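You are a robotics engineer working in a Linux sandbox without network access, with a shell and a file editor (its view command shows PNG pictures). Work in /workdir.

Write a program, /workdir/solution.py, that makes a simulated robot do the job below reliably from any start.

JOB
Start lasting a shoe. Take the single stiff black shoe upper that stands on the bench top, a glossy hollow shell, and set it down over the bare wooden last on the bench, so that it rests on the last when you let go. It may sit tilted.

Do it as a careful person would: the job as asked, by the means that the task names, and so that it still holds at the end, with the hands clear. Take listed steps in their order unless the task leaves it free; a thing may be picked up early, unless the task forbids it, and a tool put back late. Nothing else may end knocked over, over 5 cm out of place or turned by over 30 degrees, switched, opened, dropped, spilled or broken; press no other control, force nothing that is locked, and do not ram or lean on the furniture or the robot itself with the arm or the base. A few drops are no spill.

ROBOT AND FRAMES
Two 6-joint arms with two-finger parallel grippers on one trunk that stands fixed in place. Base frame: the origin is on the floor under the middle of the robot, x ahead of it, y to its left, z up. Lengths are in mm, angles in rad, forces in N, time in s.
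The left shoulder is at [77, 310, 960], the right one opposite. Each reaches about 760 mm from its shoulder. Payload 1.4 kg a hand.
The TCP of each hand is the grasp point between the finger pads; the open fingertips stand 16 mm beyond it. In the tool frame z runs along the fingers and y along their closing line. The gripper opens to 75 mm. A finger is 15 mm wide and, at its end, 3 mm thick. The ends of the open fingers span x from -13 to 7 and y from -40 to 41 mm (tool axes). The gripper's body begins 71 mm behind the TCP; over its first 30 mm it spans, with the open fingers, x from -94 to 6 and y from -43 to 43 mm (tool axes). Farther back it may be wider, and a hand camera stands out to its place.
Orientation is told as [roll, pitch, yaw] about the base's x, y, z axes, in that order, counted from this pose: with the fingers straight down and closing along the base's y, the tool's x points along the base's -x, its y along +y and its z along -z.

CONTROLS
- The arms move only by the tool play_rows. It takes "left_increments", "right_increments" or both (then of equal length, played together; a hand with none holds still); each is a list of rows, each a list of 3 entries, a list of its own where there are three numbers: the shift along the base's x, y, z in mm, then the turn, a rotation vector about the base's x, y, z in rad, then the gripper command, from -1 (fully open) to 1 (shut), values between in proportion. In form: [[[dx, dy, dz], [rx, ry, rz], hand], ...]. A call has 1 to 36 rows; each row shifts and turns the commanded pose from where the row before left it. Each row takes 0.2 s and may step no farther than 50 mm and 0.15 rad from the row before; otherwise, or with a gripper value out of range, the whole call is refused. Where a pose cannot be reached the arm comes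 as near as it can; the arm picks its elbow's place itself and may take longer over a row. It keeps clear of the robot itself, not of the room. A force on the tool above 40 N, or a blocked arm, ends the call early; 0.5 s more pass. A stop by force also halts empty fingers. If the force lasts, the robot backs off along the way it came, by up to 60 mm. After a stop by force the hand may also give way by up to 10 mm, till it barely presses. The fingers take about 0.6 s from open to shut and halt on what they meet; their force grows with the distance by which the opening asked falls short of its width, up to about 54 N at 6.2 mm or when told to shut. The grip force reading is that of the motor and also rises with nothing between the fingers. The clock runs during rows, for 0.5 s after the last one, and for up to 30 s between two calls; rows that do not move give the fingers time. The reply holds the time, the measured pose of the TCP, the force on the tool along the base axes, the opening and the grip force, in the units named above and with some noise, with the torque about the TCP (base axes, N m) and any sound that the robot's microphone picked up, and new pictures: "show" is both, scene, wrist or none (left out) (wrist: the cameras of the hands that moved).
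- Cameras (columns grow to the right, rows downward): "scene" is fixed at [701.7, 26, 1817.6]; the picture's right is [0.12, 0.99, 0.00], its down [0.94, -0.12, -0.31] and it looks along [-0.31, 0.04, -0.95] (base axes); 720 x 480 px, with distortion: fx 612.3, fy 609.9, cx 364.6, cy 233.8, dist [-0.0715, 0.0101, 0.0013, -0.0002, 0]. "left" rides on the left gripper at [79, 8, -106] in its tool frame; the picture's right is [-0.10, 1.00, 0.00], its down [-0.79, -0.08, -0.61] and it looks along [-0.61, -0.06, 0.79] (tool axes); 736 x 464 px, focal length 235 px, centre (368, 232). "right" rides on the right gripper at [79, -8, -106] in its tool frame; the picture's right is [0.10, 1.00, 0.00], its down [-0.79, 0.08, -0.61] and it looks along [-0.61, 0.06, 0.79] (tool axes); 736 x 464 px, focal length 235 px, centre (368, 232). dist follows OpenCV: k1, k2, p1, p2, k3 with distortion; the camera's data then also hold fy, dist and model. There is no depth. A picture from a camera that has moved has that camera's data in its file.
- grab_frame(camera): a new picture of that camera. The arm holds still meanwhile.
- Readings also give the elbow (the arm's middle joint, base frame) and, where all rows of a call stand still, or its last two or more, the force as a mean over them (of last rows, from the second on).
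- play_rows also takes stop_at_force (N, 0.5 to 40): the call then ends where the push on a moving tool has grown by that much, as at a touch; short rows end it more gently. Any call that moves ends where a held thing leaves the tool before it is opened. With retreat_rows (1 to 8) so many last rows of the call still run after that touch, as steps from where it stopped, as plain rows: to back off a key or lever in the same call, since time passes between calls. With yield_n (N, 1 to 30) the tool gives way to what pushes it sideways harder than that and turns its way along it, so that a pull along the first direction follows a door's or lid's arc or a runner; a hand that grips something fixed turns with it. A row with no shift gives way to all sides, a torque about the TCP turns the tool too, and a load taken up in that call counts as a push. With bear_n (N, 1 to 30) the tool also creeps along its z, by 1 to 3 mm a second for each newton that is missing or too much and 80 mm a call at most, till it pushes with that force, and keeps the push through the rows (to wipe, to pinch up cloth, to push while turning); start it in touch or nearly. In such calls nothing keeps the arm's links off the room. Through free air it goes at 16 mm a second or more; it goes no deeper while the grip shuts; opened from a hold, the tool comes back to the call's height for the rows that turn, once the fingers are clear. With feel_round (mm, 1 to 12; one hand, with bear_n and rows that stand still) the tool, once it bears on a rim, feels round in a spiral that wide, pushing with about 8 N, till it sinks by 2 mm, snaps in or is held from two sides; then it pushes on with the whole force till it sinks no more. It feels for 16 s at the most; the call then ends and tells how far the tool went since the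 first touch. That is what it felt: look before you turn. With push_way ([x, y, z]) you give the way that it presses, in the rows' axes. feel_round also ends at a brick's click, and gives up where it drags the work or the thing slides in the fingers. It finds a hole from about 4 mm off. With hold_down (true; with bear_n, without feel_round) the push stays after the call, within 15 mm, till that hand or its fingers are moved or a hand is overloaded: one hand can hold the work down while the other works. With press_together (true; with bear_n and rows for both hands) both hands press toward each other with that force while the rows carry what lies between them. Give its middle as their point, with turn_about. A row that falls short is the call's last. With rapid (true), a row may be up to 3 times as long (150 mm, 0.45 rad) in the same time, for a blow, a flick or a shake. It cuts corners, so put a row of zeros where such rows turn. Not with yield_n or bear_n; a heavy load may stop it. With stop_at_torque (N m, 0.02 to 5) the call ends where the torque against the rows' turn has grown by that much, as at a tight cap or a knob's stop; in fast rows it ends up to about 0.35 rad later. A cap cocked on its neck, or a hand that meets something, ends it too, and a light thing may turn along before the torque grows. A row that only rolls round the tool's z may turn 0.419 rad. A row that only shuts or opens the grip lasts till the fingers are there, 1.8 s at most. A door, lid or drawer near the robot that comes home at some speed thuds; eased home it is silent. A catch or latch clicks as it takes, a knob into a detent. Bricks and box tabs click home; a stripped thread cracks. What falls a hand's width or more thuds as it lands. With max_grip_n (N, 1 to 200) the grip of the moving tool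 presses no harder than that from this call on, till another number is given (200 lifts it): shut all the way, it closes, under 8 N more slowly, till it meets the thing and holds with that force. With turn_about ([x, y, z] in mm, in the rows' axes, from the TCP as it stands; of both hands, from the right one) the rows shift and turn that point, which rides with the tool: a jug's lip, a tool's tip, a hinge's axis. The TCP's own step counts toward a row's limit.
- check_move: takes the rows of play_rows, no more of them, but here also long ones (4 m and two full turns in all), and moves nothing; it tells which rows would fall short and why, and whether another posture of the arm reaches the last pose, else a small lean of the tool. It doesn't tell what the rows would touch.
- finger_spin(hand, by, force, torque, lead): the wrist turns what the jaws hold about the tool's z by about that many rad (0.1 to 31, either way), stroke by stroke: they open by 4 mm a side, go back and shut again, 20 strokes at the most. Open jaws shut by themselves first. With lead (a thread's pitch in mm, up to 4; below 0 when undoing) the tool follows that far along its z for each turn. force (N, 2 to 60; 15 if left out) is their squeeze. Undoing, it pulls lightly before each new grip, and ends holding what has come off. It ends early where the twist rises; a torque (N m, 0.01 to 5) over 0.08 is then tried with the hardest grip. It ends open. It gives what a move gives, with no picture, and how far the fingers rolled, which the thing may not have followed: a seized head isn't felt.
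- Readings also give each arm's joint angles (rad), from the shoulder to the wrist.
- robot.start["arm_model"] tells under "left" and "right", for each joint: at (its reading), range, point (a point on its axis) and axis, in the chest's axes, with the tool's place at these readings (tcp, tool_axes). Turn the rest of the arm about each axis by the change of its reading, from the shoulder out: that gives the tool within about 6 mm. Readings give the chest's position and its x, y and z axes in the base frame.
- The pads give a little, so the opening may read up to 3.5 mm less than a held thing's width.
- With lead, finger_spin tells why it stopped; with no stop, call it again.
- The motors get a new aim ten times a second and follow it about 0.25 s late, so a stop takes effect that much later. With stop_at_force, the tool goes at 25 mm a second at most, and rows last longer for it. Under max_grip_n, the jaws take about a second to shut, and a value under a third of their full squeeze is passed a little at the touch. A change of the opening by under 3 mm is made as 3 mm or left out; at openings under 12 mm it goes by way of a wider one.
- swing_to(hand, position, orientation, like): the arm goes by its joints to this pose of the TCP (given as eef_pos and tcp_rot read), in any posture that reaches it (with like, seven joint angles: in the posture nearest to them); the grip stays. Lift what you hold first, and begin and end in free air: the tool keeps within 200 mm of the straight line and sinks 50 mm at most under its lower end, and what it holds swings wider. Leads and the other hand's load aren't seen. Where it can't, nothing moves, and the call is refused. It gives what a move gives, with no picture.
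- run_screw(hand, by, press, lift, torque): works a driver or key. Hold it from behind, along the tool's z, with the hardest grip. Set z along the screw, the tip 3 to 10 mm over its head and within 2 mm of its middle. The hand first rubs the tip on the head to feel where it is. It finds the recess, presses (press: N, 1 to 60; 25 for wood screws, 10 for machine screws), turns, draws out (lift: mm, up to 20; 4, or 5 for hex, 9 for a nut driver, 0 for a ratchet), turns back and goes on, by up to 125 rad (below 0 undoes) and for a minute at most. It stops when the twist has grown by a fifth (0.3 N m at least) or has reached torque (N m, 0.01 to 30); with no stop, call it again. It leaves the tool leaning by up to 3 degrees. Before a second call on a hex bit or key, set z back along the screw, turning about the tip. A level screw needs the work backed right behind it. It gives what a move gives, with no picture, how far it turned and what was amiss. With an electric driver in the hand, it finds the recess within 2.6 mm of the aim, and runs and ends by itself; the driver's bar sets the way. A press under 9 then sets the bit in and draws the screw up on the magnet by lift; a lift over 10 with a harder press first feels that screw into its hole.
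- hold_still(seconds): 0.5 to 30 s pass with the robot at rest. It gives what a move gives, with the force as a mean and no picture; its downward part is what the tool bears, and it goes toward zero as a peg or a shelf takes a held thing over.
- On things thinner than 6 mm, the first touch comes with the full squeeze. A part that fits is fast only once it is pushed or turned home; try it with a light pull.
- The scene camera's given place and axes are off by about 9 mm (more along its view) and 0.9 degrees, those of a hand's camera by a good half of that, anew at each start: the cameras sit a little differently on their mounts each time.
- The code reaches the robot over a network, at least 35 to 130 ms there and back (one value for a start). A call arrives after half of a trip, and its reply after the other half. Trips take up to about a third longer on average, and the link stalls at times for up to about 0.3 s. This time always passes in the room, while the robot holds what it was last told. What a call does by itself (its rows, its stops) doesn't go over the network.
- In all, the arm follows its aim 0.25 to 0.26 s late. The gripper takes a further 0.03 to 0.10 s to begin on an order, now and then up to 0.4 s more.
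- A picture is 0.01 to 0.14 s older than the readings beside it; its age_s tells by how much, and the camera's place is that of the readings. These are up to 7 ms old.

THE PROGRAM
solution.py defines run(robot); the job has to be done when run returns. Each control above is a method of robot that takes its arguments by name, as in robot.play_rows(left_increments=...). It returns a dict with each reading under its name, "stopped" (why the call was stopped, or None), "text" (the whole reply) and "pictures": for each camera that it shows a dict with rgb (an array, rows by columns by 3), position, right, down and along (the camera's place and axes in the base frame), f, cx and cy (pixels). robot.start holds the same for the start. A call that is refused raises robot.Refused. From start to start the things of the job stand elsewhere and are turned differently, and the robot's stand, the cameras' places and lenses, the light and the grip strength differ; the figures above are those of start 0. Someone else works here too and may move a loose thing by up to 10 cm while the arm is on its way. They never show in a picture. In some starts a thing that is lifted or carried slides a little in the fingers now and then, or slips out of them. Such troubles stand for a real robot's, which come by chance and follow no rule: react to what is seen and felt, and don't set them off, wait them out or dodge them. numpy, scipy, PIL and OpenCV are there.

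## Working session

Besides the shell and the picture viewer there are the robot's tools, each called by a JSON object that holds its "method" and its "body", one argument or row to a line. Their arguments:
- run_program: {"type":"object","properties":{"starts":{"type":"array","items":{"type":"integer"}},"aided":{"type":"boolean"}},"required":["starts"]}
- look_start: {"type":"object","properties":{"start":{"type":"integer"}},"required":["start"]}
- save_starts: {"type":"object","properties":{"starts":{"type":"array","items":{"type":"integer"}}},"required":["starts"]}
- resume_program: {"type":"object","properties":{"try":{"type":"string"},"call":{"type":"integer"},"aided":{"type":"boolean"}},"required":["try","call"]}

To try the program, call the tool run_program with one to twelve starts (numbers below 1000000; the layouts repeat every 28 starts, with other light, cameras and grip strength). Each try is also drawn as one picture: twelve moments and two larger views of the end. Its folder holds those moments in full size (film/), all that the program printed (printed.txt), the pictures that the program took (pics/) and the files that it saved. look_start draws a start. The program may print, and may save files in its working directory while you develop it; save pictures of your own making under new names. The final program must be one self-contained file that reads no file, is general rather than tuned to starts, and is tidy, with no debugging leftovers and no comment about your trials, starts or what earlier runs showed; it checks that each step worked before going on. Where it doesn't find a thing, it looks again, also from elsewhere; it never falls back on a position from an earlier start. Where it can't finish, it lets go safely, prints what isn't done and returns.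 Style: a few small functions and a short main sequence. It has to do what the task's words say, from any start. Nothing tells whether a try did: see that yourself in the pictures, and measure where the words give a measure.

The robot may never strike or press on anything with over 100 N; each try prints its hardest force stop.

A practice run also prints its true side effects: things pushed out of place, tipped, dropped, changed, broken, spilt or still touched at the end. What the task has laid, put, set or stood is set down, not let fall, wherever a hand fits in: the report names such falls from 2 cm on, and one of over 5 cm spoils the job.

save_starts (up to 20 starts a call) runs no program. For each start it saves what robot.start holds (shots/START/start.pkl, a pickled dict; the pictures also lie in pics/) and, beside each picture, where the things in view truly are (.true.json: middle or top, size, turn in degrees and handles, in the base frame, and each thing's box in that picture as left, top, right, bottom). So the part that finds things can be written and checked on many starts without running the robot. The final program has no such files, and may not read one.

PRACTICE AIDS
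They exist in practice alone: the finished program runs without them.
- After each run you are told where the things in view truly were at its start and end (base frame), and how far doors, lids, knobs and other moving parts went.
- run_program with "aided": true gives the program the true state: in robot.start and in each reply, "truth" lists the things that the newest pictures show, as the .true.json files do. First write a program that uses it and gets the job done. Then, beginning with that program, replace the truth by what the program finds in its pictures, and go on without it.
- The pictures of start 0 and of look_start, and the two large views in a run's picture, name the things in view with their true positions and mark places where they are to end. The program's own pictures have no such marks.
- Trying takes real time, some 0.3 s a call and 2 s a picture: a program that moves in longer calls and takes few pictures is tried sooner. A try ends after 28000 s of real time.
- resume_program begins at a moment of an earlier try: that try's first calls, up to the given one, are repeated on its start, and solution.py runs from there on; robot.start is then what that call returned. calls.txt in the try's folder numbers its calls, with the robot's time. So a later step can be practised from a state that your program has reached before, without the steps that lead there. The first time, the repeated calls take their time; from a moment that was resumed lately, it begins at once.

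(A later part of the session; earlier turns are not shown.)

```bash
cd /workdir/dev && wc -l main.py tail.py exp.py && sed -n 1,420p main.py
```

```text
  691 main.py
   80 tail.py
   29 exp.py
  800 total
"""Set the stiff black shoe upper down over the wooden last, toe over toe.

Both things are found by fitting their outlines to the pictures. One hand pinches the
upper's wall at the opening and carries it while the other hand's camera watches. Where
no single pinch reaches both places, the upper is set on the bench and taken anew.
Poses are 4 x 4 matrices in the base frame; a thing's own x runs from heel to toe.
"""
from copy import copy
from dataclasses import dataclass, replace
from itertools import product

import cv2
import numpy as np
from scipy.interpolate import CubicSpline
from scipy.linalg import block_diag
from scipy.ndimage import map_coordinates
from scipy.spatial.transform import Rotation

BENCH = 800.0            # height of the bench top
LOW = 30.0               # the upper travels this far over bare bench
BACK_ROW = 135.0         # height kept over the things at the back of the bench
JAWS_APART = 0.33        # gripper command for an opening of 25 mm
GRIP_FORCE = 20          # N
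SIDE = {"left": 1, "right": -1}


class Setback(Exception):
    """A step did not work out."""


# ---------------------------------------------------------------- poses

def pose(position=(0, 0, 0), turn=(0, 0, 0)):
    """A pose from a position and a rotation vector or matrix."""
    T = np.eye(4)
    T[:3, :3] = (Rotation.from_matrix if np.ndim(turn) == 2 else Rotation.from_rotvec)(turn).as_matrix()
    T[:3, 3] = position
    return T


def level(x, y, yaw):
    """The pose of a thing standing on the bench; arrays give many poses."""
    T = np.tile(np.eye(4), np.broadcast(x, y, yaw).shape + (1, 1))
    T[..., 0, 0], T[..., 0, 1], T[..., 1, 0], T[..., 1, 1] = np.cos(yaw), -np.sin(yaw), np.sin(yaw), np.cos(yaw)
    T[..., 0, 3], T[..., 1, 3], T[..., 2, 3] = x, y, BENCH
    return T


def heading(T):
    return np.arctan2(T[1, 0], T[0, 0])


def apply(T, points):
    """The points at pose T; many poses give many sets of points."""
    return points @ np.swapaxes(T[..., :3, :3], -1, -2) + (T[:3, 3] if T.ndim == 2 else T[..., None, :3, 3])


def nudge(T, step):
    """T shifted and turned about its own origin; step is a shift and a rotation vector."""
    return pose(T[:3, 3] + step[:3], pose(turn=step[3:])[:3, :3] @ T[:3, :3])


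def between(A, B):
    """The step that nudges A onto B."""
    return np.r_[B[:3, 3] - A[:3, 3], Rotation.from_matrix(B[:3, :3] @ A[:3, :3].T).as_rotvec()]


def raised(T, height):
    T = T.copy()
    T[..., 2, 3] += height
    return T


def size(step):
    """How far a step moves the ends of a shoe, in mm."""
    return np.linalg.norm(step[:3]) + 100 * np.linalg.norm(step[3:])


def unit(v):
    return v / np.linalg.norm(v)


# ---------------------------------------------------------------- shapes

# The upper's wall runs straight from its lower rim to its top rim: 16 stations from the toe round the left.
LOWER_RIM, TOP_RIM = (CubicSpline(range(17), rim + rim[:1], bc_type="periodic") for rim in (
    [(122, -4, 1), (108, 20, 2), (82, 41, 2), (46, 61, 2), (6, 76, 1), (-29, 81, 2), (-73, 68, 5),
     (-109, 39, 5), (-122, -3, 4), (-113, -46, 6), (-81, -75, 10), (-44, -81, 19), (-8, -73, 27),
     (41, -60, 20), (78, -47, 10), (109, -26, 3)],
    [(39, -3, 35), (34, 10, 38), (24, 20, 40), (7, 28, 43), (-13, 31, 48), (-35, 29, 52), (-61, 22, 53),
     (-85, 10, 56), (-95, -6, 58), (-86, -22, 56), (-64, -37, 52), (-35, -46, 51), (-8, -48, 46),
     (15, -43, 42), (32, -31, 37), (39, -16, 35)]))

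# Cross-sections of the last: x, its lean, middle y, half width, its taper, bottom z, top z.
LAST_SECTIONS = np.array([
    (-117, 7, 2, 0, 0, 4, 63), (-115, 10, 2, 15, 8, 3, 76), (-98, 3, 1, 31, 18, -2, 79),
    (-63, 0, 0, 34, 19, -4, 79), (-22, 4, -4, 34, 18, -3, 75), (10, 0, -3, 40, 17, -4, 58),
    (44, 0, 0, 44, 9, -6, 40), (81, 1, 2, 39, 8, -3, 31), (107, 1, 3, 30, 5, -2, 26),
    (116, 0, 3, 19, 7, 4, 20), (117, 0, 5, 1, 0, 11, 11)])

# The outline of a finger as its hand's camera sees it, from the pad's face round the tip to its back.
FINGER = np.array([(-39, 1.7, -24), (-23, 0.3, -7.5), (-5.3, 0.5, 16.8), (6.9, 0.3, 16.3), (7.8, 2.8, 14.7),
                   (8.5, 7, -12.5), (8, 16, -33)])

SEAT = pose((11, 6, 42), (0.03, 0.23, 0))  # the upper resting on the last, in the last's frame


def upper_mesh():
    s, t = np.arange(64) / 4, np.linspace(0, 1, 4)[:, None, None]
    return (1 - t) * LOWER_RIM(s) + t * TOP_RIM(s)


def last_mesh():
    sections = CubicSpline(range(11), LAST_SECTIONS, bc_type="natural")(np.linspace(0, 10, 31))
    x, lean, y, width, taper, bottom, top = sections.T[..., None]
    around = np.arange(20) * np.pi / 10
    across, up = (np.sign(v) * np.abs(v) ** 0.7 for v in (np.cos(around), np.sin(around)))
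    t = (1 + up) / 2
    return np.stack([x + lean * t, y + (width - taper * t) * across, np.maximum(bottom + (top - bottom) * t, 0)], -1)


def box(xs, ys, zs):
    return np.array(list(product(xs, ys, zs)), float)


def hand_parts(opening):
    """Convex pieces of a hand in its tool frame: fingers, body, wrist and camera."""
    neck = box((-22, 6), (0, 7), (-10,))
    finger = np.r_[neck, box((-7, 7), (0, 3), (16,))], np.r_[neck, box((-88, 0), (0, 26), (-57, -71))]
    return [(part + (0, opening / 2, 0)) * (1, side, 1) for part in finger for side in (1, -1)] + [
        box((-90, 4), (-44, 44), (-71, -101)), box((-85, -3), (-40, 40), (-101, -210)),
        box((-20, 40, 100), (-14, 14), (-100, -130))]


def pinch(station, lean, face):
    """The tool's pose on the upper with the wall between the pads, leaning along the wall."""
    down = LOWER_RIM(station) - TOP_RIM(station)
    normal = unit(np.cross(down, 0.7 * TOP_RIM(station, 1) + 0.3 * LOWER_RIM(station, 1)))
    down = unit(np.cross(TOP_RIM(station, 1), normal))
    y, z = face * normal, apply(pose(turn=normal * lean), down)
    return pose(TOP_RIM(station) + down * (3 + 8 * np.cos(lean)) - 8 * z, np.c_[np.cross(y, z), y, z])


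MESH = {"upper": upper_mesh(), "last": last_mesh()}

# Station: leans in tens of degrees at which the open hand is well clear of the rest of the upper, for either face.
PINCHES = np.array([pinch(station, np.radians(10 * lean), face) for face, table in (
    (1, {4: (-3, -2), 4.5: (-3, -2, -1), 5: (-3, -2, -1, 0), 5.5: (-2, -1, 0), 6: (-1, 0),
         10: (-4, -3), 10.5: (-4, -3), 11: (-3, -2)}),
    (-1, {4: (0, 1), 4.5: (1, 2), 5: (1, 2, 3, 4), 5.5: (2, 3, 4, 5), 6: (2, 3, 4, 5),
          10: (0, 1), 10.5: (0, 1), 11: (0, 1)}))
    for station, leans in table.items() for lean in leans])

RIM, HAND = LOWER_RIM(range(16)), np.concatenate(hand_parts(25))
STAND_OFF = pose((0, 0, -42))    # from a pinch: the fingertips just clear of the rim
LOOK_OFF = pose((-20, 0, -95))   # from a pinch: the upper in full view of the hand's camera


@dataclass(frozen=True)
class Thing:
    """The upper or the last. Pinched at grip, the upper flattens along the closing line by the share give."""

    name: str
    pose: np.ndarray
    grip: np.ndarray = None
    give: float = 0.0

    def surface(self):
        points = apply(self.pose, MESH[self.name])
        return points + self.give * self.flattening(points)

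    def flattening(self, points):
        if self.grip is None:
            return 0 * points
        _, across, _, origin = (self.pose @ self.grip)[:3].T
        return ((origin - points) @ across)[..., None] * across


# ---------------------------------------------------------------- arms

class Arm:
    """One arm. Its methods take true poses; error is what the pictures add to its readings."""

    REST = np.array([-0.14, -0.45, 1.71, 1.21, 0.96, -0.63])  # drawn back, the camera on the bench
    SLACK = np.array([12, 12, 15, 0.04, 0.04, 0.04])  # the most that the soft joints trail their command
    GAUGE = 264.0, 245.0, 60.0, 73.9  # upper arm, forearm, its offset, wrist

    def __init__(self, robot, name):
        self.robot, self.name, self.side = robot, name, SIDE[name]
        self.limits = np.delete(robot.start["arm_model"][name]["range"], 2, 0)
        self.shoulder = np.array([60.0, 300.0 * self.side, 960.0])
        self.reading, self.error, self.grip = robot.start, np.zeros(6), -1.0
        self.load = None  # while it holds the upper: the tool's pose on it
        self.command = self.read()

    def read(self):
        turn = Rotation.from_euler("xyz", self.reading[self.name + "_tcp_rot"]).as_matrix()
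        return pose(self.reading[self.name + "_eef_pos"], turn @ np.diag([-1, 1, -1]))

    def tool(self):
        return nudge(self.read(), self.error)

    def solve(self, T):
        """Joint angles for tool poses, and their least margin to a limit (negative: out of reach)."""
        upper, fore, offset, hand = self.GAUGE
        x, y, z = (T[..., :3, k] for k in range(3))
        wrist = T[..., :3, 3] - 44 * x - 166.3 * z - self.shoulder
        swing = np.arctan2(wrist[..., 1], wrist[..., 0])
        c, s = np.cos(swing), np.sin(swing)
        dip = np.arctan2(-z[..., 2], z[..., 0] * c + z[..., 1] * s)
        yaw = np.arcsin(np.clip(z[..., 1] * c - z[..., 0] * s, -1, 1))
        up = np.stack([c * np.sin(dip), s * np.sin(dip), np.cos(dip)], -1)
        roll = np.arctan2((y * up).sum(-1), -(x * up).sum(-1))
        out = np.hypot(wrist[..., 0], wrist[..., 1]) - 20 - hand * np.cos(dip)
        high = wrist[..., 2] + hand * np.sin(dip)
        span, lower = np.hypot(out, high), np.hypot(fore, offset)
        lift = np.arctan2(out, high) - np.arccos(np.clip((upper**2 + span**2 - lower**2) / (2 * upper * span), -1, 1))
        bend = np.arccos(np.clip((span**2 - upper**2 - lower**2) / (2 * upper * lower), -1, 1)) + np.arctan2(offset, fore)
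        q = np.stack([-self.side * swing, lift, bend, dip + np.pi / 2 - lift - bend,
                      np.pi / 2 + self.side * yaw, -self.side * roll], -1)
        margin = np.minimum(q - self.limits[:, 0], self.limits[:, 1] - q).min(-1)
        return q, np.minimum(margin, (upper + lower - span) / 150)

    def forward(self, q):
        upper, fore, offset, hand = self.GAUGE
        return (pose(self.shoulder, (0, 0, -self.side * q[0])) @ pose((20, 0, 0), (0, q[1], 0))
                @ pose((0, 0, upper), (0, q[2] - np.pi / 2, 0)) @ pose((fore, 0, offset), (0, q[3], 0))
                @ pose((hand, 0, 0), (0, 0, self.side * (q[4] - np.pi / 2)))
                @ pose(turn=(-self.side * q[5], 0, 0)) @ pose((166.3, 0, -44), (0, np.pi / 2, 0)))

    def play(self, commands, pace, **options):
        """Send the tool through commanded poses, pace mm a row at the most."""
        rows = []
        for T in commands:
            step = between(self.command, T)
            count = max(1, int(np.ceil(max(np.linalg.norm(step[:3]), 300 * np.linalg.norm(step[3:])) / pace)))
            rows += [[(step[:3] / count).tolist(), (step[3:] / count).tolist(), self.grip]] * count
            self.command = T
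        for first in range(0, len(rows), 36):
            self.reading = self.robot.play_rows(**{self.name + "_increments": rows[first:first + 36]}, **options)
            if self.reading["stopped"]:
                self.command = self.read()
                raise Setback(f"the {self.name} arm was stopped: {self.reading['stopped']}")

    def move(self, poses, pace=25):
        """Move through true poses, as steps from where the tool is now."""
        slack = np.clip(between(self.read(), self.command), -self.SLACK, self.SLACK)
        self.play([nudge(T, slack - self.error) for T in poses], pace)

    def swing(self, q):
        """Move by the joints, through free air."""
        start = self.solve(self.command)[0]
        q = np.clip(q, self.limits[:, 0] + 0.05, self.limits[:, 1] - 0.05)
        way = np.array([self.forward(v) for v in np.linspace(start, q, int(np.abs(q - start).max() / 0.07) + 2)])
        lowest = apply(way, HAND)[..., 2].min(-1)
        self.play(raised(way, np.maximum(lowest[[0, -1]].min() - lowest, 0))[1:], 42)

    def jaws(self, grip, force=GRIP_FORCE):
        self.grip = grip
        self.play([self.command] * 3, 1, max_grip_n=force)

    def opening(self):
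        return self.reading[self.name + "_grip_width"]

    def holds(self):
        return self.grip == 1 and self.opening() > 0.6

    def rest(self):
        self.swing(self.REST)

    def parts(self):
        """Convex pieces of the hand and the forearm, in the base frame."""
        parts = [apply(self.tool(), part) for part in hand_parts(self.opening())]
        link = box((-45, 45), (-45, 45), (-45, 60))
        return parts + [np.r_[link + self.reading[self.name + "_elbow"], link + apply(self.tool(), np.array([-44, 0, -200]))]]


# ---------------------------------------------------------------- pictures

def camera_pose(picture):
    return pose(picture["position"], np.c_[picture["right"], picture["down"], picture["along"]])


def sample(image, pixels, order=0):
    return map_coordinates(image, [pixels[..., 1], pixels[..., 0]], order=order, mode="nearest")


class View:
    """A picture with its camera. The camera rides on pivot, which is off by error."""

    def __init__(self, name, picture, pivot, mount, error, arms):
        self.name, self.spread = name, np.repeat((5, 0.009) if name == "scene" else (6, 0.035), 3)
        self.focal = np.array([picture["f"], picture.get("fy", picture["f"])])
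        self.centre = np.array([picture["cx"], picture["cy"]])
        self.rgb = picture["rgb"]
        if "dist" in picture:
            lens = np.r_[np.c_[np.diag(self.focal), self.centre], [[0, 0, 1]]]
            self.rgb = cv2.undistort(self.rgb, lens, np.array(picture["dist"], float))
        self.pivot, self.mount, self.error, self.camera = pivot, mount, error, nudge(pivot, error) @ mount
        self.blind = np.zeros(self.rgb.shape[:2], np.uint8)
        for part in (part for arm in arms for part in arm.parts()):
            pixels, depth = self.project(part)
            if depth.min() > 15:
                cv2.fillConvexPoly(self.blind, cv2.convexHull(pixels.astype(np.int32)), 1)
        self.blind = cv2.dilate(self.blind, np.ones((15, 15)))
        self.read_colours()

    def corrected(self, error):
        view = copy(self)
        view.error, view.camera = error, nudge(self.pivot, error) @ self.mount
        return view

    def project(self, points):
        local = (points - self.camera[:3, 3]) @ self.camera[:3, :3]
        return local[..., :2] / np.maximum(local[..., 2:], 10) * self.focal + self.centre, local[..., 2]

    def sees(self, pixels):
        inside = (pixels > 3).all(-1) & (pixels < np.array(self.blind.shape[::-1]) - 4).all(-1)
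        return inside & (sample(self.blind, pixels) == 0)

    def read_colours(self):
        """Maps of what looks like the upper, the last and bare bench, judged against the bench's own colour."""
        logs = np.log(cv2.GaussianBlur(self.rgb.astype(np.float32), (0, 0), 0.8) + 8)
        pixels = self.project(box(range(430, 640, 7), range(-400, 400, 7), (BENCH,)))[0]
        wood = logs[tuple(pixels[self.sees(pixels)].astype(int).T[::-1])]
        if len(wood) < 20:
            raise Setback("the bench is out of view")
        wood = wood[wood[:, 0] > np.percentile(wood[:, 0], 85) - 0.6]
        red, green, blue = np.moveaxis(logs - np.median(wood, 0), -1, 0)
        yellow = green - 0.62 * red - 0.38 * blue
        self.cue = {
            "upper": np.clip(1.15 - 1.15 * np.exp(red), 0, 1) * np.clip(0.25 + (blue - red) / 0.55, 0, 1),
            "last": np.clip(yellow / 0.05, 0, 1) * np.clip((red + 0.9) / 0.4, 0, 1) * np.clip((red - blue + 0.25) / 0.15, 0, 1)}
        bare = (np.abs(cv2.blur(yellow, (5, 5))) < 0.025) & (np.abs(red - blue) < 0.18) & (red > -0.7)
        self.bare = cv2.medianBlur(bare.astype(np.uint8), 9)

    def draw(self, thing):
        """The thing's depth picture: infinite beside it."""
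        pixels, depth = self.project(thing.surface())
        corners = np.dstack([8 * pixels, depth])
        beside = np.roll(corners, -1, 1)
        quads = np.stack([corners[:-1], beside[:-1], beside[1:], corners[1:]], 2).reshape(-1, 4, 3)
        quads = quads[quads[..., 2].min(1) > 10]
        outlines, depth = np.round(quads[..., :2]).astype(np.int32), quads[..., 2].mean(1)
        image = np.full(self.blind.shape, np.inf, np.float32)
        for k in np.argsort(-depth):
            cv2.fillConvexPoly(image, outlines[k], float(depth[k]), 8, 3)
        return image

    def outline(self, thing, depths):
        """The pieces of the thing's outline in sight: middle in space and in the picture, outward normal, length."""
        name, points = thing.name, thing.surface()
        pixels, depth = self.project(points)
        beside = np.roll(pixels, -1, 1)
        a, b = beside[1:] - pixels[:-1], pixels[1:] - beside[:-1]
        facing = np.sign(a[..., 0] * b[..., 1] - a[..., 1] * b[..., 0])
        ring, rib = np.diff(np.pad(facing, ((1, 1), (0, 0))), axis=0) != 0, facing != np.roll(facing, 1, 1)
        ends = np.r_[points[ring], points[:-1][rib]], np.r_[np.roll(points, -1, 1)[ring], points[1:][rib]]
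        middle, run = (ends[0] + ends[1]) / 2, self.project(ends[1])[0] - self.project(ends[0])[0]
        pixels, depth = self.project(middle)
        length = np.linalg.norm(run, axis=1) + 1e-9
        normal = run[:, ::-1] * (1, -1) / length[:, None]
        covered = [np.isfinite(sample(depths[name], pixels + s * normal)).astype(int) for s in (-2, 2)]
        normal *= (covered[0] - covered[1])[:, None]
        keep = normal.any(1) & (length > 0.5) & (depth > 18) & self.sees(pixels)
        for other in set(depths) - {name}:
            for s in (-3, 3):
                keep &= sample(depths[other], pixels + s * normal) > depth
        return middle[keep], pixels[keep], normal[keep], length[keep]

    def edges(self, cue, pixels, normal, reach):
        """How far along each normal the cue falls off, and how clearly."""
        half = max(2, reach // 5)
        steps = np.arange(-reach - half, reach + half + 1)
        line, along = pixels[:, None] + steps[:, None] * normal[:, None], (normal[:, ::-1] * (1, -1))[:, None]
        profile = np.mean([sample(cue, line + s * along, 1) for s in (-1.5, 0, 1.5)], 0)
        drop = sum(np.roll(profile, s, 1) - np.roll(profile, -s, 1) for s in range(1, half + 1))[:, half:-half] / half
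        steps = steps[half:-half]
        best = np.clip(np.argmax(drop * np.exp(-0.7 * (steps / reach) ** 2), 1), 1, len(steps) - 2)
        before, peak, after = (drop[np.arange(len(best)), best + s] for s in (-1, 0, 1))
        return steps[best] + np.clip((after - before) / np.maximum(4 * peak - 2 * before - 2 * after, 1e-3), -0.5, 0.5), peak

    def slope(self, points, normal):
        """Pixels moved along the normals for each mm that the points move."""
        local = (points - self.camera[:3, 3]) @ self.camera[:3, :3]
        scaled = normal * self.focal / local[:, 2:]
        return np.c_[scaled, -(scaled * local[:, :2]).sum(1) / local[:, 2]] @ self.camera[:3, :3].T

    def match(self, thing, reach):
        """Slide the thing's silhouette over the picture: the best score, and the thing moved on the bench to match."""
        mask = np.isfinite(self.draw(thing))[::2, ::2].astype(np.float32)
        band = cv2.dilate(mask, np.ones((9, 9))) - mask
        if mask.sum() < 30:
            return 0.0, thing
        x, y, w, h = cv2.boundingRect((mask + band).astype(np.uint8))
        score, r = 0, reach // 2
        for part, image in ((mask, self.cue[thing.name] - 0.5), (band, 0.5 - np.maximum(*self.cue.values()))):
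            image = np.pad(np.where(self.blind, 0, image)[::2, ::2], r).astype(np.float32)
            score = score + cv2.matchTemplate(image[y:y + h + 2 * r, x:x + w + 2 * r], part[y:y + h, x:x + w] / part.sum(), cv2.TM_CCORR)
        _, best, _, at = cv2.minMaxLoc(score)
        middle = thing.pose[:3, 3] + (0, 0, 30)
        pixel = self.project(middle)[0] + 2 * (np.array(at) - r)
        ray = self.camera[:3, :3] @ np.r_[(pixel - self.centre) / self.focal, 1]
        shift = self.camera[:3, 3] + ray * (middle[2] - self.camera[2, 3]) / min(ray[2], -0.05) - middle
        return best, replace(thing, pose=pose(shift * (1, 1, 0)) @ thing.pose)


# How far a thing may be off: its shift, turn and give.
STANDING = np.array([15, 15, 0.7, 0.006, 0.006, 0.15, 0.1])
LOOSE = np.array([12, 12, 12, 0.1, 0.1, 0.1, 0.1])


def variance(*spreads):
    return np.diag(np.concatenate(spreads) ** 2)


def true_mount(view, opening):
    """Where a hand's camera sits on its tool, told by the outline of the fingers before the pale wall."""
    grey = np.log(cv2.GaussianBlur(view.rgb.mean(2), (0, 0), 0.8) + 8)
    dark = np.clip((np.percentile(grey, 80) - grey) / 0.9, 0, 1)
```

```bash
cd /workdir/dev && sed -n 420,1100p main.py
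```

```text
    dark = np.clip((np.percentile(grey, 80) - grey) / 0.9, 0, 1)
    sides = np.array([(1, 1, 1), (1, -1, 1)])[:, None, None]
    points, ahead = (apply(view.pivot, (sides * (FINGER[:-1] + t[:, None, None] * np.diff(FINGER, axis=0) + (0, opening / 2, 0))
                                        ).reshape(-1, 3)) for t in np.linspace(0.15, 0.85, 5) + [[0], [0.01]])
    error, side = np.zeros(6), np.repeat((1, -1), len(points) // 2)[:, None]
    for reach in (16, 16, 10, 6, 4):
        pixels = view.project(points)[0]
        run = view.project(ahead)[0] - pixels
        normal = side * run[:, ::-1] * (1, -1) / np.linalg.norm(run, axis=1, keepdims=True)
        off, clear = view.edges(dark, pixels, normal, reach)
        slope, weight = view.slope(points, normal), np.clip(clear / 0.3, 0, 1) ** 2 / (1 + (off / (0.3 * reach)) ** 2)
        error = error - np.r_[np.linalg.solve(slope.T * weight @ slope + 0.3 * np.eye(3), slope.T * weight @ off + 0.3 * error[:3]), 0, 0, 0]
        view = view.corrected(error)
    return np.linalg.inv(view.pivot) @ view.camera


def fit(views, things, doubt, reaches=(20, 20, 14, 10, 7, 5, 4, 4)):
    """Fit the things, and the cameras' errors, to the edges in the views.

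    doubt is the covariance of the things and the errors. Returns the things, the errors, the doubt that is
    left and, by thing and view, the mm of outline that match and that are in sight.
    """
    guesses, split = things, 7 * len(things)
    prior = np.linalg.inv(doubt)
    total, support = np.zeros(len(prior)), np.zeros((len(things), len(views), 2))
    errors = first = np.array([view.error for view in views])
    for reach in reaches:
        matrix, vector = prior, -prior @ total
        for v, view in enumerate(views):
            view = view.corrected(errors[v])
            depths = {thing.name: view.draw(thing) for thing in things}
            for n, thing in enumerate(things):
                points, pixels, normal, length = view.outline(thing, depths)
                per_mm = view.focal[0] / view.project(points)[1]
                grain = np.maximum(0.8 * per_mm, 1)  # pixels to a step of the search: close edges are sought farther
                off, clear = view.edges(view.cue[thing.name], pixels, normal * grain[:, None], reach)
                slope, noise = view.slope(points, normal / grain[:, None]), np.hypot(1, per_mm) / grain
                weight = np.clip(clear / 0.3, 0, 1) ** 2 * length / grain / 20 / noise**2 / (1 + (off / (0.3 * reach)) ** 2)
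                rows = np.zeros((len(points), len(prior)))
                rows[:, 7 * n:7 * n + 7] = np.c_[slope, np.cross(points - thing.pose[:3, 3], slope),
                                                 (slope * thing.flattening(points)).sum(1) / (1 - thing.give)]
                rows[:, split + 6 * v:split + 6 * v + 6] = -np.c_[slope, np.cross(points - view.pivot[:3, 3], slope)]
                matrix, vector = matrix + rows.T @ (rows * weight[:, None]), vector + rows.T @ (weight * off)
                support[n, v] = (length / per_mm)[(np.abs(off) < 1.8 * noise) & (clear > 0.15)].sum(), (length / per_mm).sum()
        total += np.linalg.solve(matrix, vector)
        things = [replace(thing, pose=nudge(thing.pose, step[:6]), give=np.clip(thing.give + step[6], 0, 0.6))
                  for thing, step in zip(guesses, total[:split].reshape(-1, 7))]
        errors = first + total[split:].reshape(-1, 6)
    return things, errors, np.linalg.inv(matrix), support


def agrees(support, share, least):
    matched, in_sight = support.sum(0)
    return matched >= max(least, share * in_sight)


def search(views, name):
    """Seek a thing standing anywhere on the bench, in one view after the other; None if it is in none."""
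    for view in views:
        xs, pitch = ((520,), 180) if view.name == "scene" else (range(400, 700, 70), 70)
        reach = 2 * int(0.36 * pitch * view.focal[0] / (view.camera[2, 3] - BENCH))
        guesses = level(*box(xs, range(-450, 451, pitch), np.arange(24) * np.pi / 12).T)
        tried, best = [], (0, None)
        for _, thing in sorted((view.match(Thing(name, T), reach) for T in guesses), key=lambda match: -match[0]):
            if len(tried) < 6 and all(size(between(thing.pose, T)) > 60 for T in tried):
                tried.append(thing.pose)
                (thing,), (error,), _, (support,) = fit([view], [thing], variance(STANDING, view.spread), (10, 7, 5, 4, 4))
                score = view.corrected(error).match(thing, 2)[0] + support[0, 0] / (support[0, 1] + 100)
                if agrees(support, 0.68, 250) and score > best[0]:
                    best = score, thing
        if best[1]:
            return best[1]


# ---------------------------------------------------------------- what is known

class Cell:
    """The arms, the cameras and what they have shown of the bench."""

    def __init__(self, robot):
        self.robot, self.arms = robot, {name: Arm(robot, name) for name in SIDE}
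        self.told = {"scene": np.eye(4)} | {name: np.linalg.inv(arm.read()) @ camera_pose(robot.start["pictures"][name])
                                            for name, arm in self.arms.items()}
        self.mounts = dict(self.told)  # each camera's pose on its pivot, as told and as found
        self.errors = {"scene": np.zeros(6)} | {name: arm.error for name, arm in self.arms.items()}
        self.upper = self.last = None
        self.pivots = self.doubt = None  # at the latest fit: the cameras' pivots, the covariance of the last and the errors

    def view(self, name):
        picture = self.robot.grab_frame(camera=name)["pictures"][name]
        pivot = camera_pose(picture) @ np.linalg.inv(self.told[name])
        return View(name, picture, pivot, self.mounts[name], self.errors[name].copy(), self.arms.values())

    def views(self):
        return [self.view(name) for name in self.errors]

    def calibrate(self):
        for name, arm in self.arms.items():
            arm.rest()
            self.mounts[name] = true_mount(self.view(name), arm.opening())

    def follow(self, views, upper, spread):
        """Fit the upper from this guess, and the last, which is sought anew if it has been moved."""
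        drift = [view.spread * min(0.02 + size(between(pivot, view.pivot)) / 300, 0.6) for view, pivot in zip(views, self.pivots)]
        doubt = self.doubt + variance(0.03 * STANDING, *drift)
        things, errors, left, support = fit(views, [upper, self.last], block_diag(variance(spread), doubt))
        if not agrees(support[1], 0.6, 0):
            things, errors, left, support = fit(views, [upper, search(views, "last") or self.last],
                                                block_diag(variance(spread, STANDING), doubt[7:, 7:]))
        for thing, seen, least in zip(things, support, (300, 0)):
            if not agrees(seen, 0.6 if least else 0.45, least):
                raise Setback(f"the {thing.name} is not where it was expected")
        (self.upper, self.last), self.doubt, self.pivots = things, left[7:, 7:], [view.pivot for view in views]
        for name, error in zip(self.errors, errors):
            self.errors[name][:] = error

    def survey(self):
        """Find both things and the free strip of the bench, with the arms out of the way."""
        for arm in self.arms.values():
            arm.rest()
        for error in self.errors.values():
            error[:] = 0
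        views = self.views()
        self.pivots, self.doubt = [view.pivot for view in views], variance(STANDING, *(view.spread for view in views))
        upper, self.last = search(views, "upper") or self.upper, search(views[:1], "last") or self.last or search(views, "last")
        if not upper or not self.last:
            raise Setback("the upper or the last was not found")
        near = np.linalg.norm((upper.pose - self.last.pose)[:2, 3]) < 120
        self.follow(views, Thing("upper", raised(upper.pose, 30 * near)), LOOSE if near else STANDING)
        self.map_bench(views[0].corrected(self.errors["scene"]))

    def map_bench(self, view):
        """Mark where the bench is free, and the near and far edge of the free strip."""
        covered = np.isfinite(view.draw(self.upper)) | np.isfinite(view.draw(self.last))
        self.overview, self.free = view, view.bare | cv2.dilate(covered.astype(np.uint8), np.ones((21, 21)))
        xs = np.arange(250, 900, 5)
        pixels = view.project(box(xs, range(-330, 331, 5), (BENCH,)).reshape(len(xs), -1, 3))[0]
        seen = view.sees(pixels)
        taken = xs[(sample(self.free, pixels) & seen).sum(1) <= 0.85 * seen.sum(1)]
        middle = (self.upper.pose[0, 3] + self.last.pose[0, 3]) / 2
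        self.near, self.far = taken[taken < middle].max(initial=xs[0]), taken[taken > middle].min(initial=xs[-1])

    def headroom(self, points, over_last=True):
        """How far each set of points is above the height that is safe over the last and the back row."""
        safe = BACK_ROW - 4 * np.maximum(self.far - 10 - points[..., 0], 0)
        if over_last:
            x, y, _ = np.moveaxis(apply(np.linalg.inv(self.last.pose), points), -1, 0)
            gap = np.hypot(np.maximum(np.abs(x) - 80, 0), y) - 45
            safe = np.maximum(safe, 98 - 3 * np.maximum(gap - 28, 0))
        return (points[..., 2] - BENCH - np.maximum(safe, 0)).min(-1)


# ---------------------------------------------------------------- planning

def ease(cell, T, on_last=False):
    """For poses of the upper, by arm and pinch: the least joint margin in coming, pinching and lifting."""
    tools = T[..., None, :, :] @ PINCHES
    room = cell.headroom(apply(tools, HAND), not on_last) > (0 if on_last else -15)
    steps = (tools, 0), (tools @ STAND_OFF, 0), (raised(tools, 75), 0), (tools @ LOOK_OFF, 0.1)
    return np.concatenate([np.where(room, np.min([arm.solve(step)[1] + spare for step, spare in steps], 0), -1)
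                           for arm in cell.arms.values()], -1)


def free_spots(cell):
    """Poses at which the upper may stand on the bench."""
    x, y, yaw = np.meshgrid(cell.near + np.array([100, 130, 160]), range(-440, 441, 40), np.arange(24) * np.pi / 12)
    spots = level(x.ravel(), y.ravel(), yaw.ravel())
    pixels = cell.overview.project(apply(spots, np.r_[RIM * (1, 1.1, 0), RIM * (0.6, 0.6, 0)]))[0]
    free = (sample(cell.free, pixels) & cell.overview.sees(pixels)).all(-1)
    return spots[free & (cell.headroom(apply(spots, np.r_[RIM, 0.6 * RIM])) > -30)]


def route(cell, arm, load, start, goal):
    """The upper's way from over start to over goal, level and as low as is safe, and its least joint margin."""
    t = np.linspace(0, 1, 25)
    short = (heading(goal) - heading(start) + np.pi) % (2 * np.pi) - np.pi
    turn, bow, timing = box((short, short - np.copysign(2 * np.pi, short)), (0, -35, 35), (1, 0.45, 2.2)).T[..., None]
    x, y = start[:2, 3, None] + t * (goal - start)[:2, 3, None]
    x = x + bow * np.sin(np.pi * t)
    ways = level(x, y, heading(start) + turn * t**timing)
    lift = np.maximum(-cell.headroom(apply(ways, np.r_[RIM, 0.6 * RIM, apply(load, HAND)])), LOW)
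    ways = raised(ways, (lift[:, None] - 14 * np.abs(t[:, None] - t) / t[1]).max(-1))
    margins = arm.solve(ways @ load)[1].min(-1)
    best = np.argmax(np.minimum(margins, 0.2) - 0.01 * np.abs(turn[:, 0]) - 0.001 * (ways[..., 2, 3] - BENCH).mean(-1)
                     - 0.005 * np.maximum(cell.near + 80 - x, 0).max(-1))
    return ways[best], margins[best]


def plan(cell):
    """The next move: the arm, its pinch, and the spot to set the upper on, or None for the last."""
    upper, seat, spots = cell.upper.pose, cell.last.pose @ SEAT, free_spots(cell)
    here, there, elsewhere = ease(cell, upper, height(upper) > 6), ease(cell, seat, True), ease(cell, spots)
    options = [(min(margin, 0.28), margin, k, None) for k, margin in enumerate(np.minimum(here, there))]
    for moves in (1, 2, 3):
        onward = np.minimum(elsewhere, np.minimum(elsewhere, there).max(1, initial=-1)[:, None])
        there = onward.max(0, initial=-1)
        margins = np.minimum(here, onward)
        options += [(min(margins[n, k], 0.28) - 0.11 * moves, margins[n, k], k, spots[n]) for n, k in np.argwhere(margins > 0.04)]
    options.sort(key=lambda option: -option[0] - 0.02 * option[1])
    for _, margin, k, spot in options[:300]:
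        arm, load = list(cell.arms.values())[k // len(PINCHES)], PINCHES[k % len(PINCHES)]
        if margin > 0.04 and route(cell, arm, load, upper, seat if spot is None else spot)[1] > 0.04:
            return arm, load, spot
    raise Setback("no way to move the upper is within reach")


def height(T):
    return T[2, 3] - BENCH


# ---------------------------------------------------------------- handling

def look_at_load(cell, arm):
    """Find the held upper and the last anew."""
    if not arm.holds():
        raise Setback("the upper is not between the fingers")
    grip = pose(cell.upper.grip[:3, 3], arm.load[:3, :3])
    cell.follow(cell.views(), replace(cell.upper, pose=arm.tool() @ np.linalg.inv(arm.load), grip=grip), LOOSE)
    arm.load = np.linalg.inv(cell.upper.pose) @ arm.tool()


def pick(cell, arm, load):
    arm.jaws(JAWS_APART)
    arm.swing(arm.solve(raised(cell.upper.pose @ load @ LOOK_OFF, 50))[0])
    for back in (LOOK_OFF, STAND_OFF):
        arm.move([cell.upper.pose @ load @ back])
        cell.follow(cell.views(), cell.upper, LOOSE if height(cell.upper.pose) > 6 else STANDING)
    arm.move([cell.upper.pose @ load @ STAND_OFF, cell.upper.pose @ load], 8)
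    arm.jaws(1)
    arm.load, cell.upper = load, replace(cell.upper, grip=load, give=0.33)
    arm.move([raised(arm.tool(), LOW + 5)], 8)
    look_at_load(cell, arm)


def goal_of(cell, spot):
    return cell.last.pose @ SEAT if spot is None else spot


def carry(cell, arm, spot):
    way = route(cell, arm, arm.load, cell.upper.pose, goal_of(cell, spot))[0]
    arm.move(way @ arm.load, 18)
    look_at_load(cell, arm)


def set_down(cell, arm, spot):
    for above in (45, 18, 6, 0)[spot is not None:]:
        arm.move([raised(goal_of(cell, spot), above) @ arm.load], 6)
        look_at_load(cell, arm)
    arm.jaws(1, 4)
    look_at_load(cell, arm)
    let_go(cell, arm)


def let_go(cell, arm):
    arm.jaws(JAWS_APART)
    cell.upper = Thing("upper", cell.upper.pose)
    cell.follow(cell.views(), cell.upper, LOOSE)
    arm.load = None
    arm.move([arm.tool() @ STAND_OFF], 8)
    arm.move([arm.tool() @ STAND_OFF, raised(arm.tool() @ STAND_OFF, 60)])


def run(robot):
    cell = Cell(robot)
    for _ in range(4):
        cell.survey()
        if height(cell.upper.pose) > 6:
            return
        arm, load, spot = plan(cell)
        pick(cell, arm, load)
        carry(cell, arm, spot)
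        set_down(cell, arm, spot)
```

```bash
cd /workdir/dev && cat tail.py exp.py rep.py show.py off.py; ls; ls ../runs
```

```text
# ======== practice logging
import sys, pickle, traceback
_N=[0]; _TRUTH={}; _LOG=[]; _CELL=[]
def _fmt(T):
    e=np.degrees(Rotation.from_matrix(T[:3,:3]).as_euler('xyz'))
    return '(%.0f %.0f %.0f|%.0f %.0f %.0f)'%(*T[:3,3],*e)
def _overlay(view,things):
    im=(255*(view.rgb/255.)**0.7).astype(np.uint8)
    depths={t.name:view.draw(t) for t in things}
    for t in things:
        for p in view.outline(t,depths)[1]: cv2.circle(im,tuple(int(v) for v in np.round(p)),1,(255,0,0) if t.name=='upper' else (0,255,0),-1)
    c,_=cv2.findContours(view.blind,cv2.RETR_LIST,cv2.CHAIN_APPROX_NONE); cv2.drawContours(im,c,-1,(0,128,255),1)
    out=np.zeros((480,736,3),np.uint8); h,w=min(480,im.shape[0]),min(736,im.shape[1]); out[:h,:w]=im[:h,:w]
    return out
_fit=fit
def fit(views,things,spreads,*a):
    out,errs,left,sup=_fit(views,things,spreads,*a)
    if len(things)<2: return out,errs,left,sup
    _N[0]+=1; who='<'.join(sys._getframe(k).f_code.co_name for k in (2,3)); U,L=out
    rel=np.linalg.inv(L.pose)@U.pose; c=apply(np.linalg.inv(L.pose),(lambda p:p+U.give*U.flattening(p))(apply(U.pose,np.array([0,0,29.]))))
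    s='#%d/%d %s U%s g%.2f rel%s c%s d%.0f/%.0f '%(_N[0],_CALLS[0],who,_fmt(U.pose),U.give,_fmt(rel),np.round(c).astype(int).tolist(),*(size(between(a.pose,b.pose)) for a,b in zip(things,out)))
    s+=' | '.join(' '.join('%s%d/%d'%(v.name[0],*r) for v,r in zip(views,x)) for x in sup)
    for v,e in zip(views,errs):
        arm=_CELL[0].arms.get(v.name) if _CELL else None
        if arm and U.grip is not None and arm.grip==1: s+=' hold'+_fmt(np.linalg.inv(_CELL[1])@np.linalg.inv(U.pose)@nudge(v.pivot,e))
    if len(_TRUTH)==2:
        T=level(*_TRUTH['L']['centre'][:2],np.radians(_TRUTH['L']['yaw'])); c=apply(np.linalg.inv(T),np.array(_TRUTH['U']['centre'],float))
        s+='\n      TRUE c%s dyaw %.0f tilt %s last %s %s'%(np.round(c).astype(int).tolist(),(_TRUTH['U']['yaw']-_TRUTH['L']['yaw']+180)%360-180,_TRUTH['U']['tilt'],_TRUTH['L']['centre'],_TRUTH['L']['yaw'])
    print(s,file=_F)
    cv2.imwrite('o%02d.jpg'%_N[0],np.hstack([_overlay(v.corrected(e),out) for v,e in zip(views,errs)])[...,::-1])
    _LOG.append(dict(n=_N[0],who=who,before=[vars(t) for t in things],after=[vars(t) for t in out],errs=errs,spreads=spreads,truth=dict(_TRUTH),
        views=[dict(name=v.name,png=cv2.imencode('.jpg',v.rgb,[1,97])[1],focal=v.focal,centre=v.centre,pivot=v.pivot,mount=v.mount,blind=np.packbits(v.blind),shape=v.blind.shape,error=v.error) for v in views]))
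    return out,errs,left,sup
_plan=plan
def plan(cell):
    arm,load,spot=_plan(cell); _CELL[:]=cell,load
    s='PLAN %s %s %s near/far %s %s'%(arm.name,np.argmin(np.abs(PINCHES-load).sum((1,2))),None if spot is None else _fmt(spot),cell.near,cell.far)
    print(s); print(s,file=_F)
    return arm,load,spot
_CALLS=[0]; _MOVES=[]
def _save(cell):
    d=dict(cell={k:v for k,v in vars(cell).items() if k not in('robot','arms','upper','last','overview')},upper=vars(cell.upper),last=vars(cell.last),overview=vars(cell.overview) if hasattr(cell,'overview') else None,
      arms={n:{k:({a:b for a,b in v.items() if a!='pictures'} if k=='reading' else v) for k,v in vars(a).items() if k!='robot'} for n,a in cell.arms.items()},load=_CELL[1] if _CELL else None)
    if d['overview']: d['overview']={k:v for k,v in d['overview'].items() if k not in('cue','rgb')}
    pickle.dump(d,open('state%d.pkl'%_CALLS[0],'wb'))
def _restore(robot,path):
    d=pickle.load(open(path,'rb')); cell=Cell.__new__(Cell); vars(cell).update(d['cell'],robot=robot,upper=Thing(**d['upper']),last=Thing(**d['last']),arms={})
    cell.overview=View.__new__(View); vars(cell.overview).update(d['overview'] or {})
    for n,v in d['arms'].items():
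        a=cell.arms[n]=Arm.__new__(Arm); vars(a).update(v,robot=robot); cell.errors[n]=a.error
    _CELL[:]=cell,d['load']
    return cell
_look=look_at_load
def look_at_load(cell,*a,**k):
    r=_look(cell,*a,**k); _save(cell); return r
class _Spy:
    def __init__(s,r): s.r=r; s.start=r.start; s.Refused=r.Refused
    def __getattr__(s,n):
        def f(**k):
            out=getattr(s.r,n)(**k); _CALLS[0]+=1
            t=out.get('truth'); t=t.get('things',[]) if isinstance(t,dict) else t
            for x in t or []:
                if 'stiffened' in x['name']: _TRUTH['U']=x
                if 'flat last' in x['name']: _TRUTH['L']=x
            if n=='play_rows':
                _MOVES.append((k,{a:b for a,b in out.items() if a not in('pictures','truth')}))
                h='left' if 'left_increments' in k else 'right'
                who=[fr.name for fr in traceback.extract_stack()[-5:-2]]
                if 'rest' not in who or out['stopped']: print('   .',out['time_s'],'<'.join(who[::-1]),h[0],len(k[h+'_increments']),out[h+'_eef_pos'],'F',out[h+'_force'],'w',out[h+'_grip_width'],out[h+'_grasp_force'],out['stopped'] or '',*[l for l in out['text'].split('\n') if 'ound' in l or 'short' in l or 'reach' in l],file=_F)
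            return out
        return f
_run=run
def run(robot):
    global _F
    _F=open('log.txt','w')
    try: _run(_Spy(robot))
    except Exception: print(traceback.format_exc().strip().split('\n')[-1]); traceback.print_exc(file=_F)
    pickle.dump(_LOG,open('fits.pkl','wb')); pickle.dump(({a:b for a,b in robot.start.items() if a not in('pictures','truth')},_MOVES),open('moves.pkl','wb')); _F.close()
import os,random
def _look_free(cell,guess=None):
    try: cell.follow(cell.views(), cell.upper if guess is None else Thing('upper',guess), LOOSE)
    except Setback as e: print('  !',e,file=_F)
_n=int(os.getcwd().split('start')[-1])
_force=(8,15)[_n//28%2]
_jaws0=Arm.jaws
Arm.jaws=lambda self,grip: _jaws0(self,grip,_force)
def pick(cell, arm, load):
    arm.jaws(JAWS_APART)
    arm.swing(arm.solve(raised(cell.upper.pose @ load @ LOOK_OFF, 50))[0])
    for back in (LOOK_OFF, STAND_OFF):
        arm.move([cell.upper.pose @ load @ back])
        cell.follow(cell.views(), cell.upper, LOOSE if height(cell.upper.pose) > 6 else STANDING)
    arm.move([cell.upper.pose @ load @ STAND_OFF, cell.upper.pose @ load], 8)
    arm.jaws(1); arm.jaws(0.85); arm.jaws(1)
    arm.load, cell.upper = load, replace(cell.upper, grip=load, give=0.1)
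    arm.move([raised(arm.tool(), LOW + 5)], 8)
    look_at_load(cell, arm)
def _run(robot):
    cell=Cell(robot); cell.calibrate(); cell.survey()
    arm,load,spot=plan(cell); print('force',_force); pick(cell,arm,load); carry(cell,arm,spot)
    for above in (40,15,5,0):
        arm.move([raised(goal_of(cell,spot),above)@arm.load],6); look_at_load(cell,arm)
    arm.jaws(0.84); cell.upper=Thing('upper',cell.upper.pose); _look_free(cell)
    arm.jaws(JAWS_APART); _look_free(cell)
    arm.move([arm.tool()@STAND_OFF],8); _look_free(cell)
    arm.move([raised(arm.tool(),60)]); arm.load=None
    cell.survey()
import sys,glob,re
for d in sorted(glob.glob('/workdir/runs/%s*'%sys.argv[1]),key=lambda d:int(d.split('start')[-1])%28):
    L=open(d+'/log.txt').read().split('\n'); print('==',d.split('/')[-1],*[l[5:40] for l in L if l.startswith('PLAN')],*[l for l in L if 'Setback' in l and 'raise' not in l or '!' in l or 'Error' in l])
    rows=[(l,L[i+1]) for i,l in enumerate(L) if l.startswith('#')]
    for l,t in rows[-int(sys.argv[2]):]:
        m=re.search(r'(#\S+) \w+<(\w+) .*(g\S+ rel.*\]) d',l); h=re.search(r'hold.*',l); t=re.search(r'TRUE (.*) last',t)
        print('  ',m[1],m[3],'| T',t[1] if t else '',h[0] if h else '')
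import sys,cv2,glob,numpy as np
run=glob.glob('/workdir/runs/*'+sys.argv[1])[-1] if not sys.argv[1].startswith('/') else sys.argv[1]
scale=float(sys.argv[2]); ims=[cv2.imread(f'{run}/o{int(n):02d}.jpg') for n in sys.argv[3:]]
w=max(i.shape[1] for i in ims); M=np.vstack([np.pad(i,((0,0),(0,w-i.shape[1]),(0,0))) for i in ims])
cv2.imwrite('/workdir/dev/a.png',cv2.resize(M,None,fx=scale,fy=scale,interpolation=cv2.INTER_AREA))
import pickle,glob,cv2,numpy as np, main as M
from main import *
def fmt(T): return '(%.0f %.0f %.0f|%.0f %.0f %.0f)'%(*T[:3,3],*Rotation.from_matrix(T[:3,:3]).as_euler('xyz',degrees=True))
def load(run): return {e['n']:e for e in pickle.load(open(glob.glob('/workdir/runs/*'+run+'/fits.pkl')[-1],'rb'))}
def views(e):
    out=[]
    for d in e['views']:
        v=View.__new__(View); v.name=d['name']; v.spread=np.repeat((5, 0.009) if v.name == "scene" else (6, 0.035), 3)
        v.focal,v.centre,v.pivot,v.mount,v.error=d['focal'],d['centre'],d['pivot'],d['mount'],d['error']
        v.rgb=cv2.imdecode(d['png'],1); v.blind=np.unpackbits(d['blind'])[:np.prod(d['shape'])].reshape(d['shape']); v.camera=nudge(v.pivot,v.error)@v.mount
        v.read_colours(); out.append(v)
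    return out
def things(e,k='after'): return [Thing(**t) for t in e[k]]
def true_rel(e):
    L,U=e['truth']['L'],e['truth']['U']; T=level(*L['centre'][:2],np.radians(L['yaw']))
    return apply(np.linalg.inv(T),np.array(U['centre'],float)).round(),(U['yaw']-L['yaw']+180)%360-180,U['tilt']
def overlay(view,things,dot=1):
    im=(255*(view.rgb/255.)**0.6).astype(np.uint8)
    depths={t.name:view.draw(t) for t in things}
    for t in things:
        for p in view.outline(t,depths)[1]: cv2.circle(im,tuple(int(v) for v in np.round(p)),dot,(255,0,0) if t.name=='upper' else (0,255,0),-1)
    out=np.zeros((480,736,3),np.uint8); h,w=min(480,im.shape[0]),min(736,im.shape[1]); out[:h,:w]=im[:h,:w]
    return out
import json
class Fake:
    def __init__(s,n): s.start=pickle.load(open(f'/workdir/shots/{n}/start.pkl','rb'))
def layout(n):
    cell=Cell(Fake(n)); T=json.load(open(glob.glob(f'/workdir/shots/{n}/pics/*scene.true.json')[0]))['things']
    g=lambda k:[level(*t['centre'][:2],np.radians(t['yaw'])) for t in T if k in t['name']][0]
    cell.upper,cell.last=Thing('upper',g('stiffened')),Thing('last',g('flat last'))
    v=View('scene',cell.robot.start['pictures']['scene'],camera_pose(cell.robot.start['pictures']['scene']),np.eye(4),np.zeros(6),cell.arms.values())
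    cell.map_bench(v); return cell
a.png
aff.py
arm.py
b.png
build.sh
clear.py
data.py
ex1.py
ex2.py
exp.py
fing.py
fitshape.py
fitshape2.py
fr.py
g.png
gcheck.py
grip.py
kin.py
la.png
la_C.npy
la_C2.npy
la_cams.pkl
la_mesh.npy
la_mesh2.npy
m0.png
m1.png
main.py
main_v1.py
main_v2.py
mont.py
off.py
plan0.py
reach.py
rep.py
replay.py
rest.py
sdf.npy
show.py
sim.py
strip.py
t.py
t2.py
tail.py
up.png
up_C.npy
up_C2.npy
up_cams.pkl
up_mesh.npy
up_mesh2.npy
vis0.py
002_start0
003_start11
003_start15
003_start3
003_start9
004_start13
005_start15
006_start0
007_start0
008_start17
009_start17
010_start17
011_start17
012_start17
013_start17
014_start17
015_start0
015_start17
015_start28
015_start3
015_start31
015_start45
016_start17
016_start28
016_start3
016_start31
016_start33
016_start45
016_start5
016_start56
017_start28
017_start3
017_start33
```

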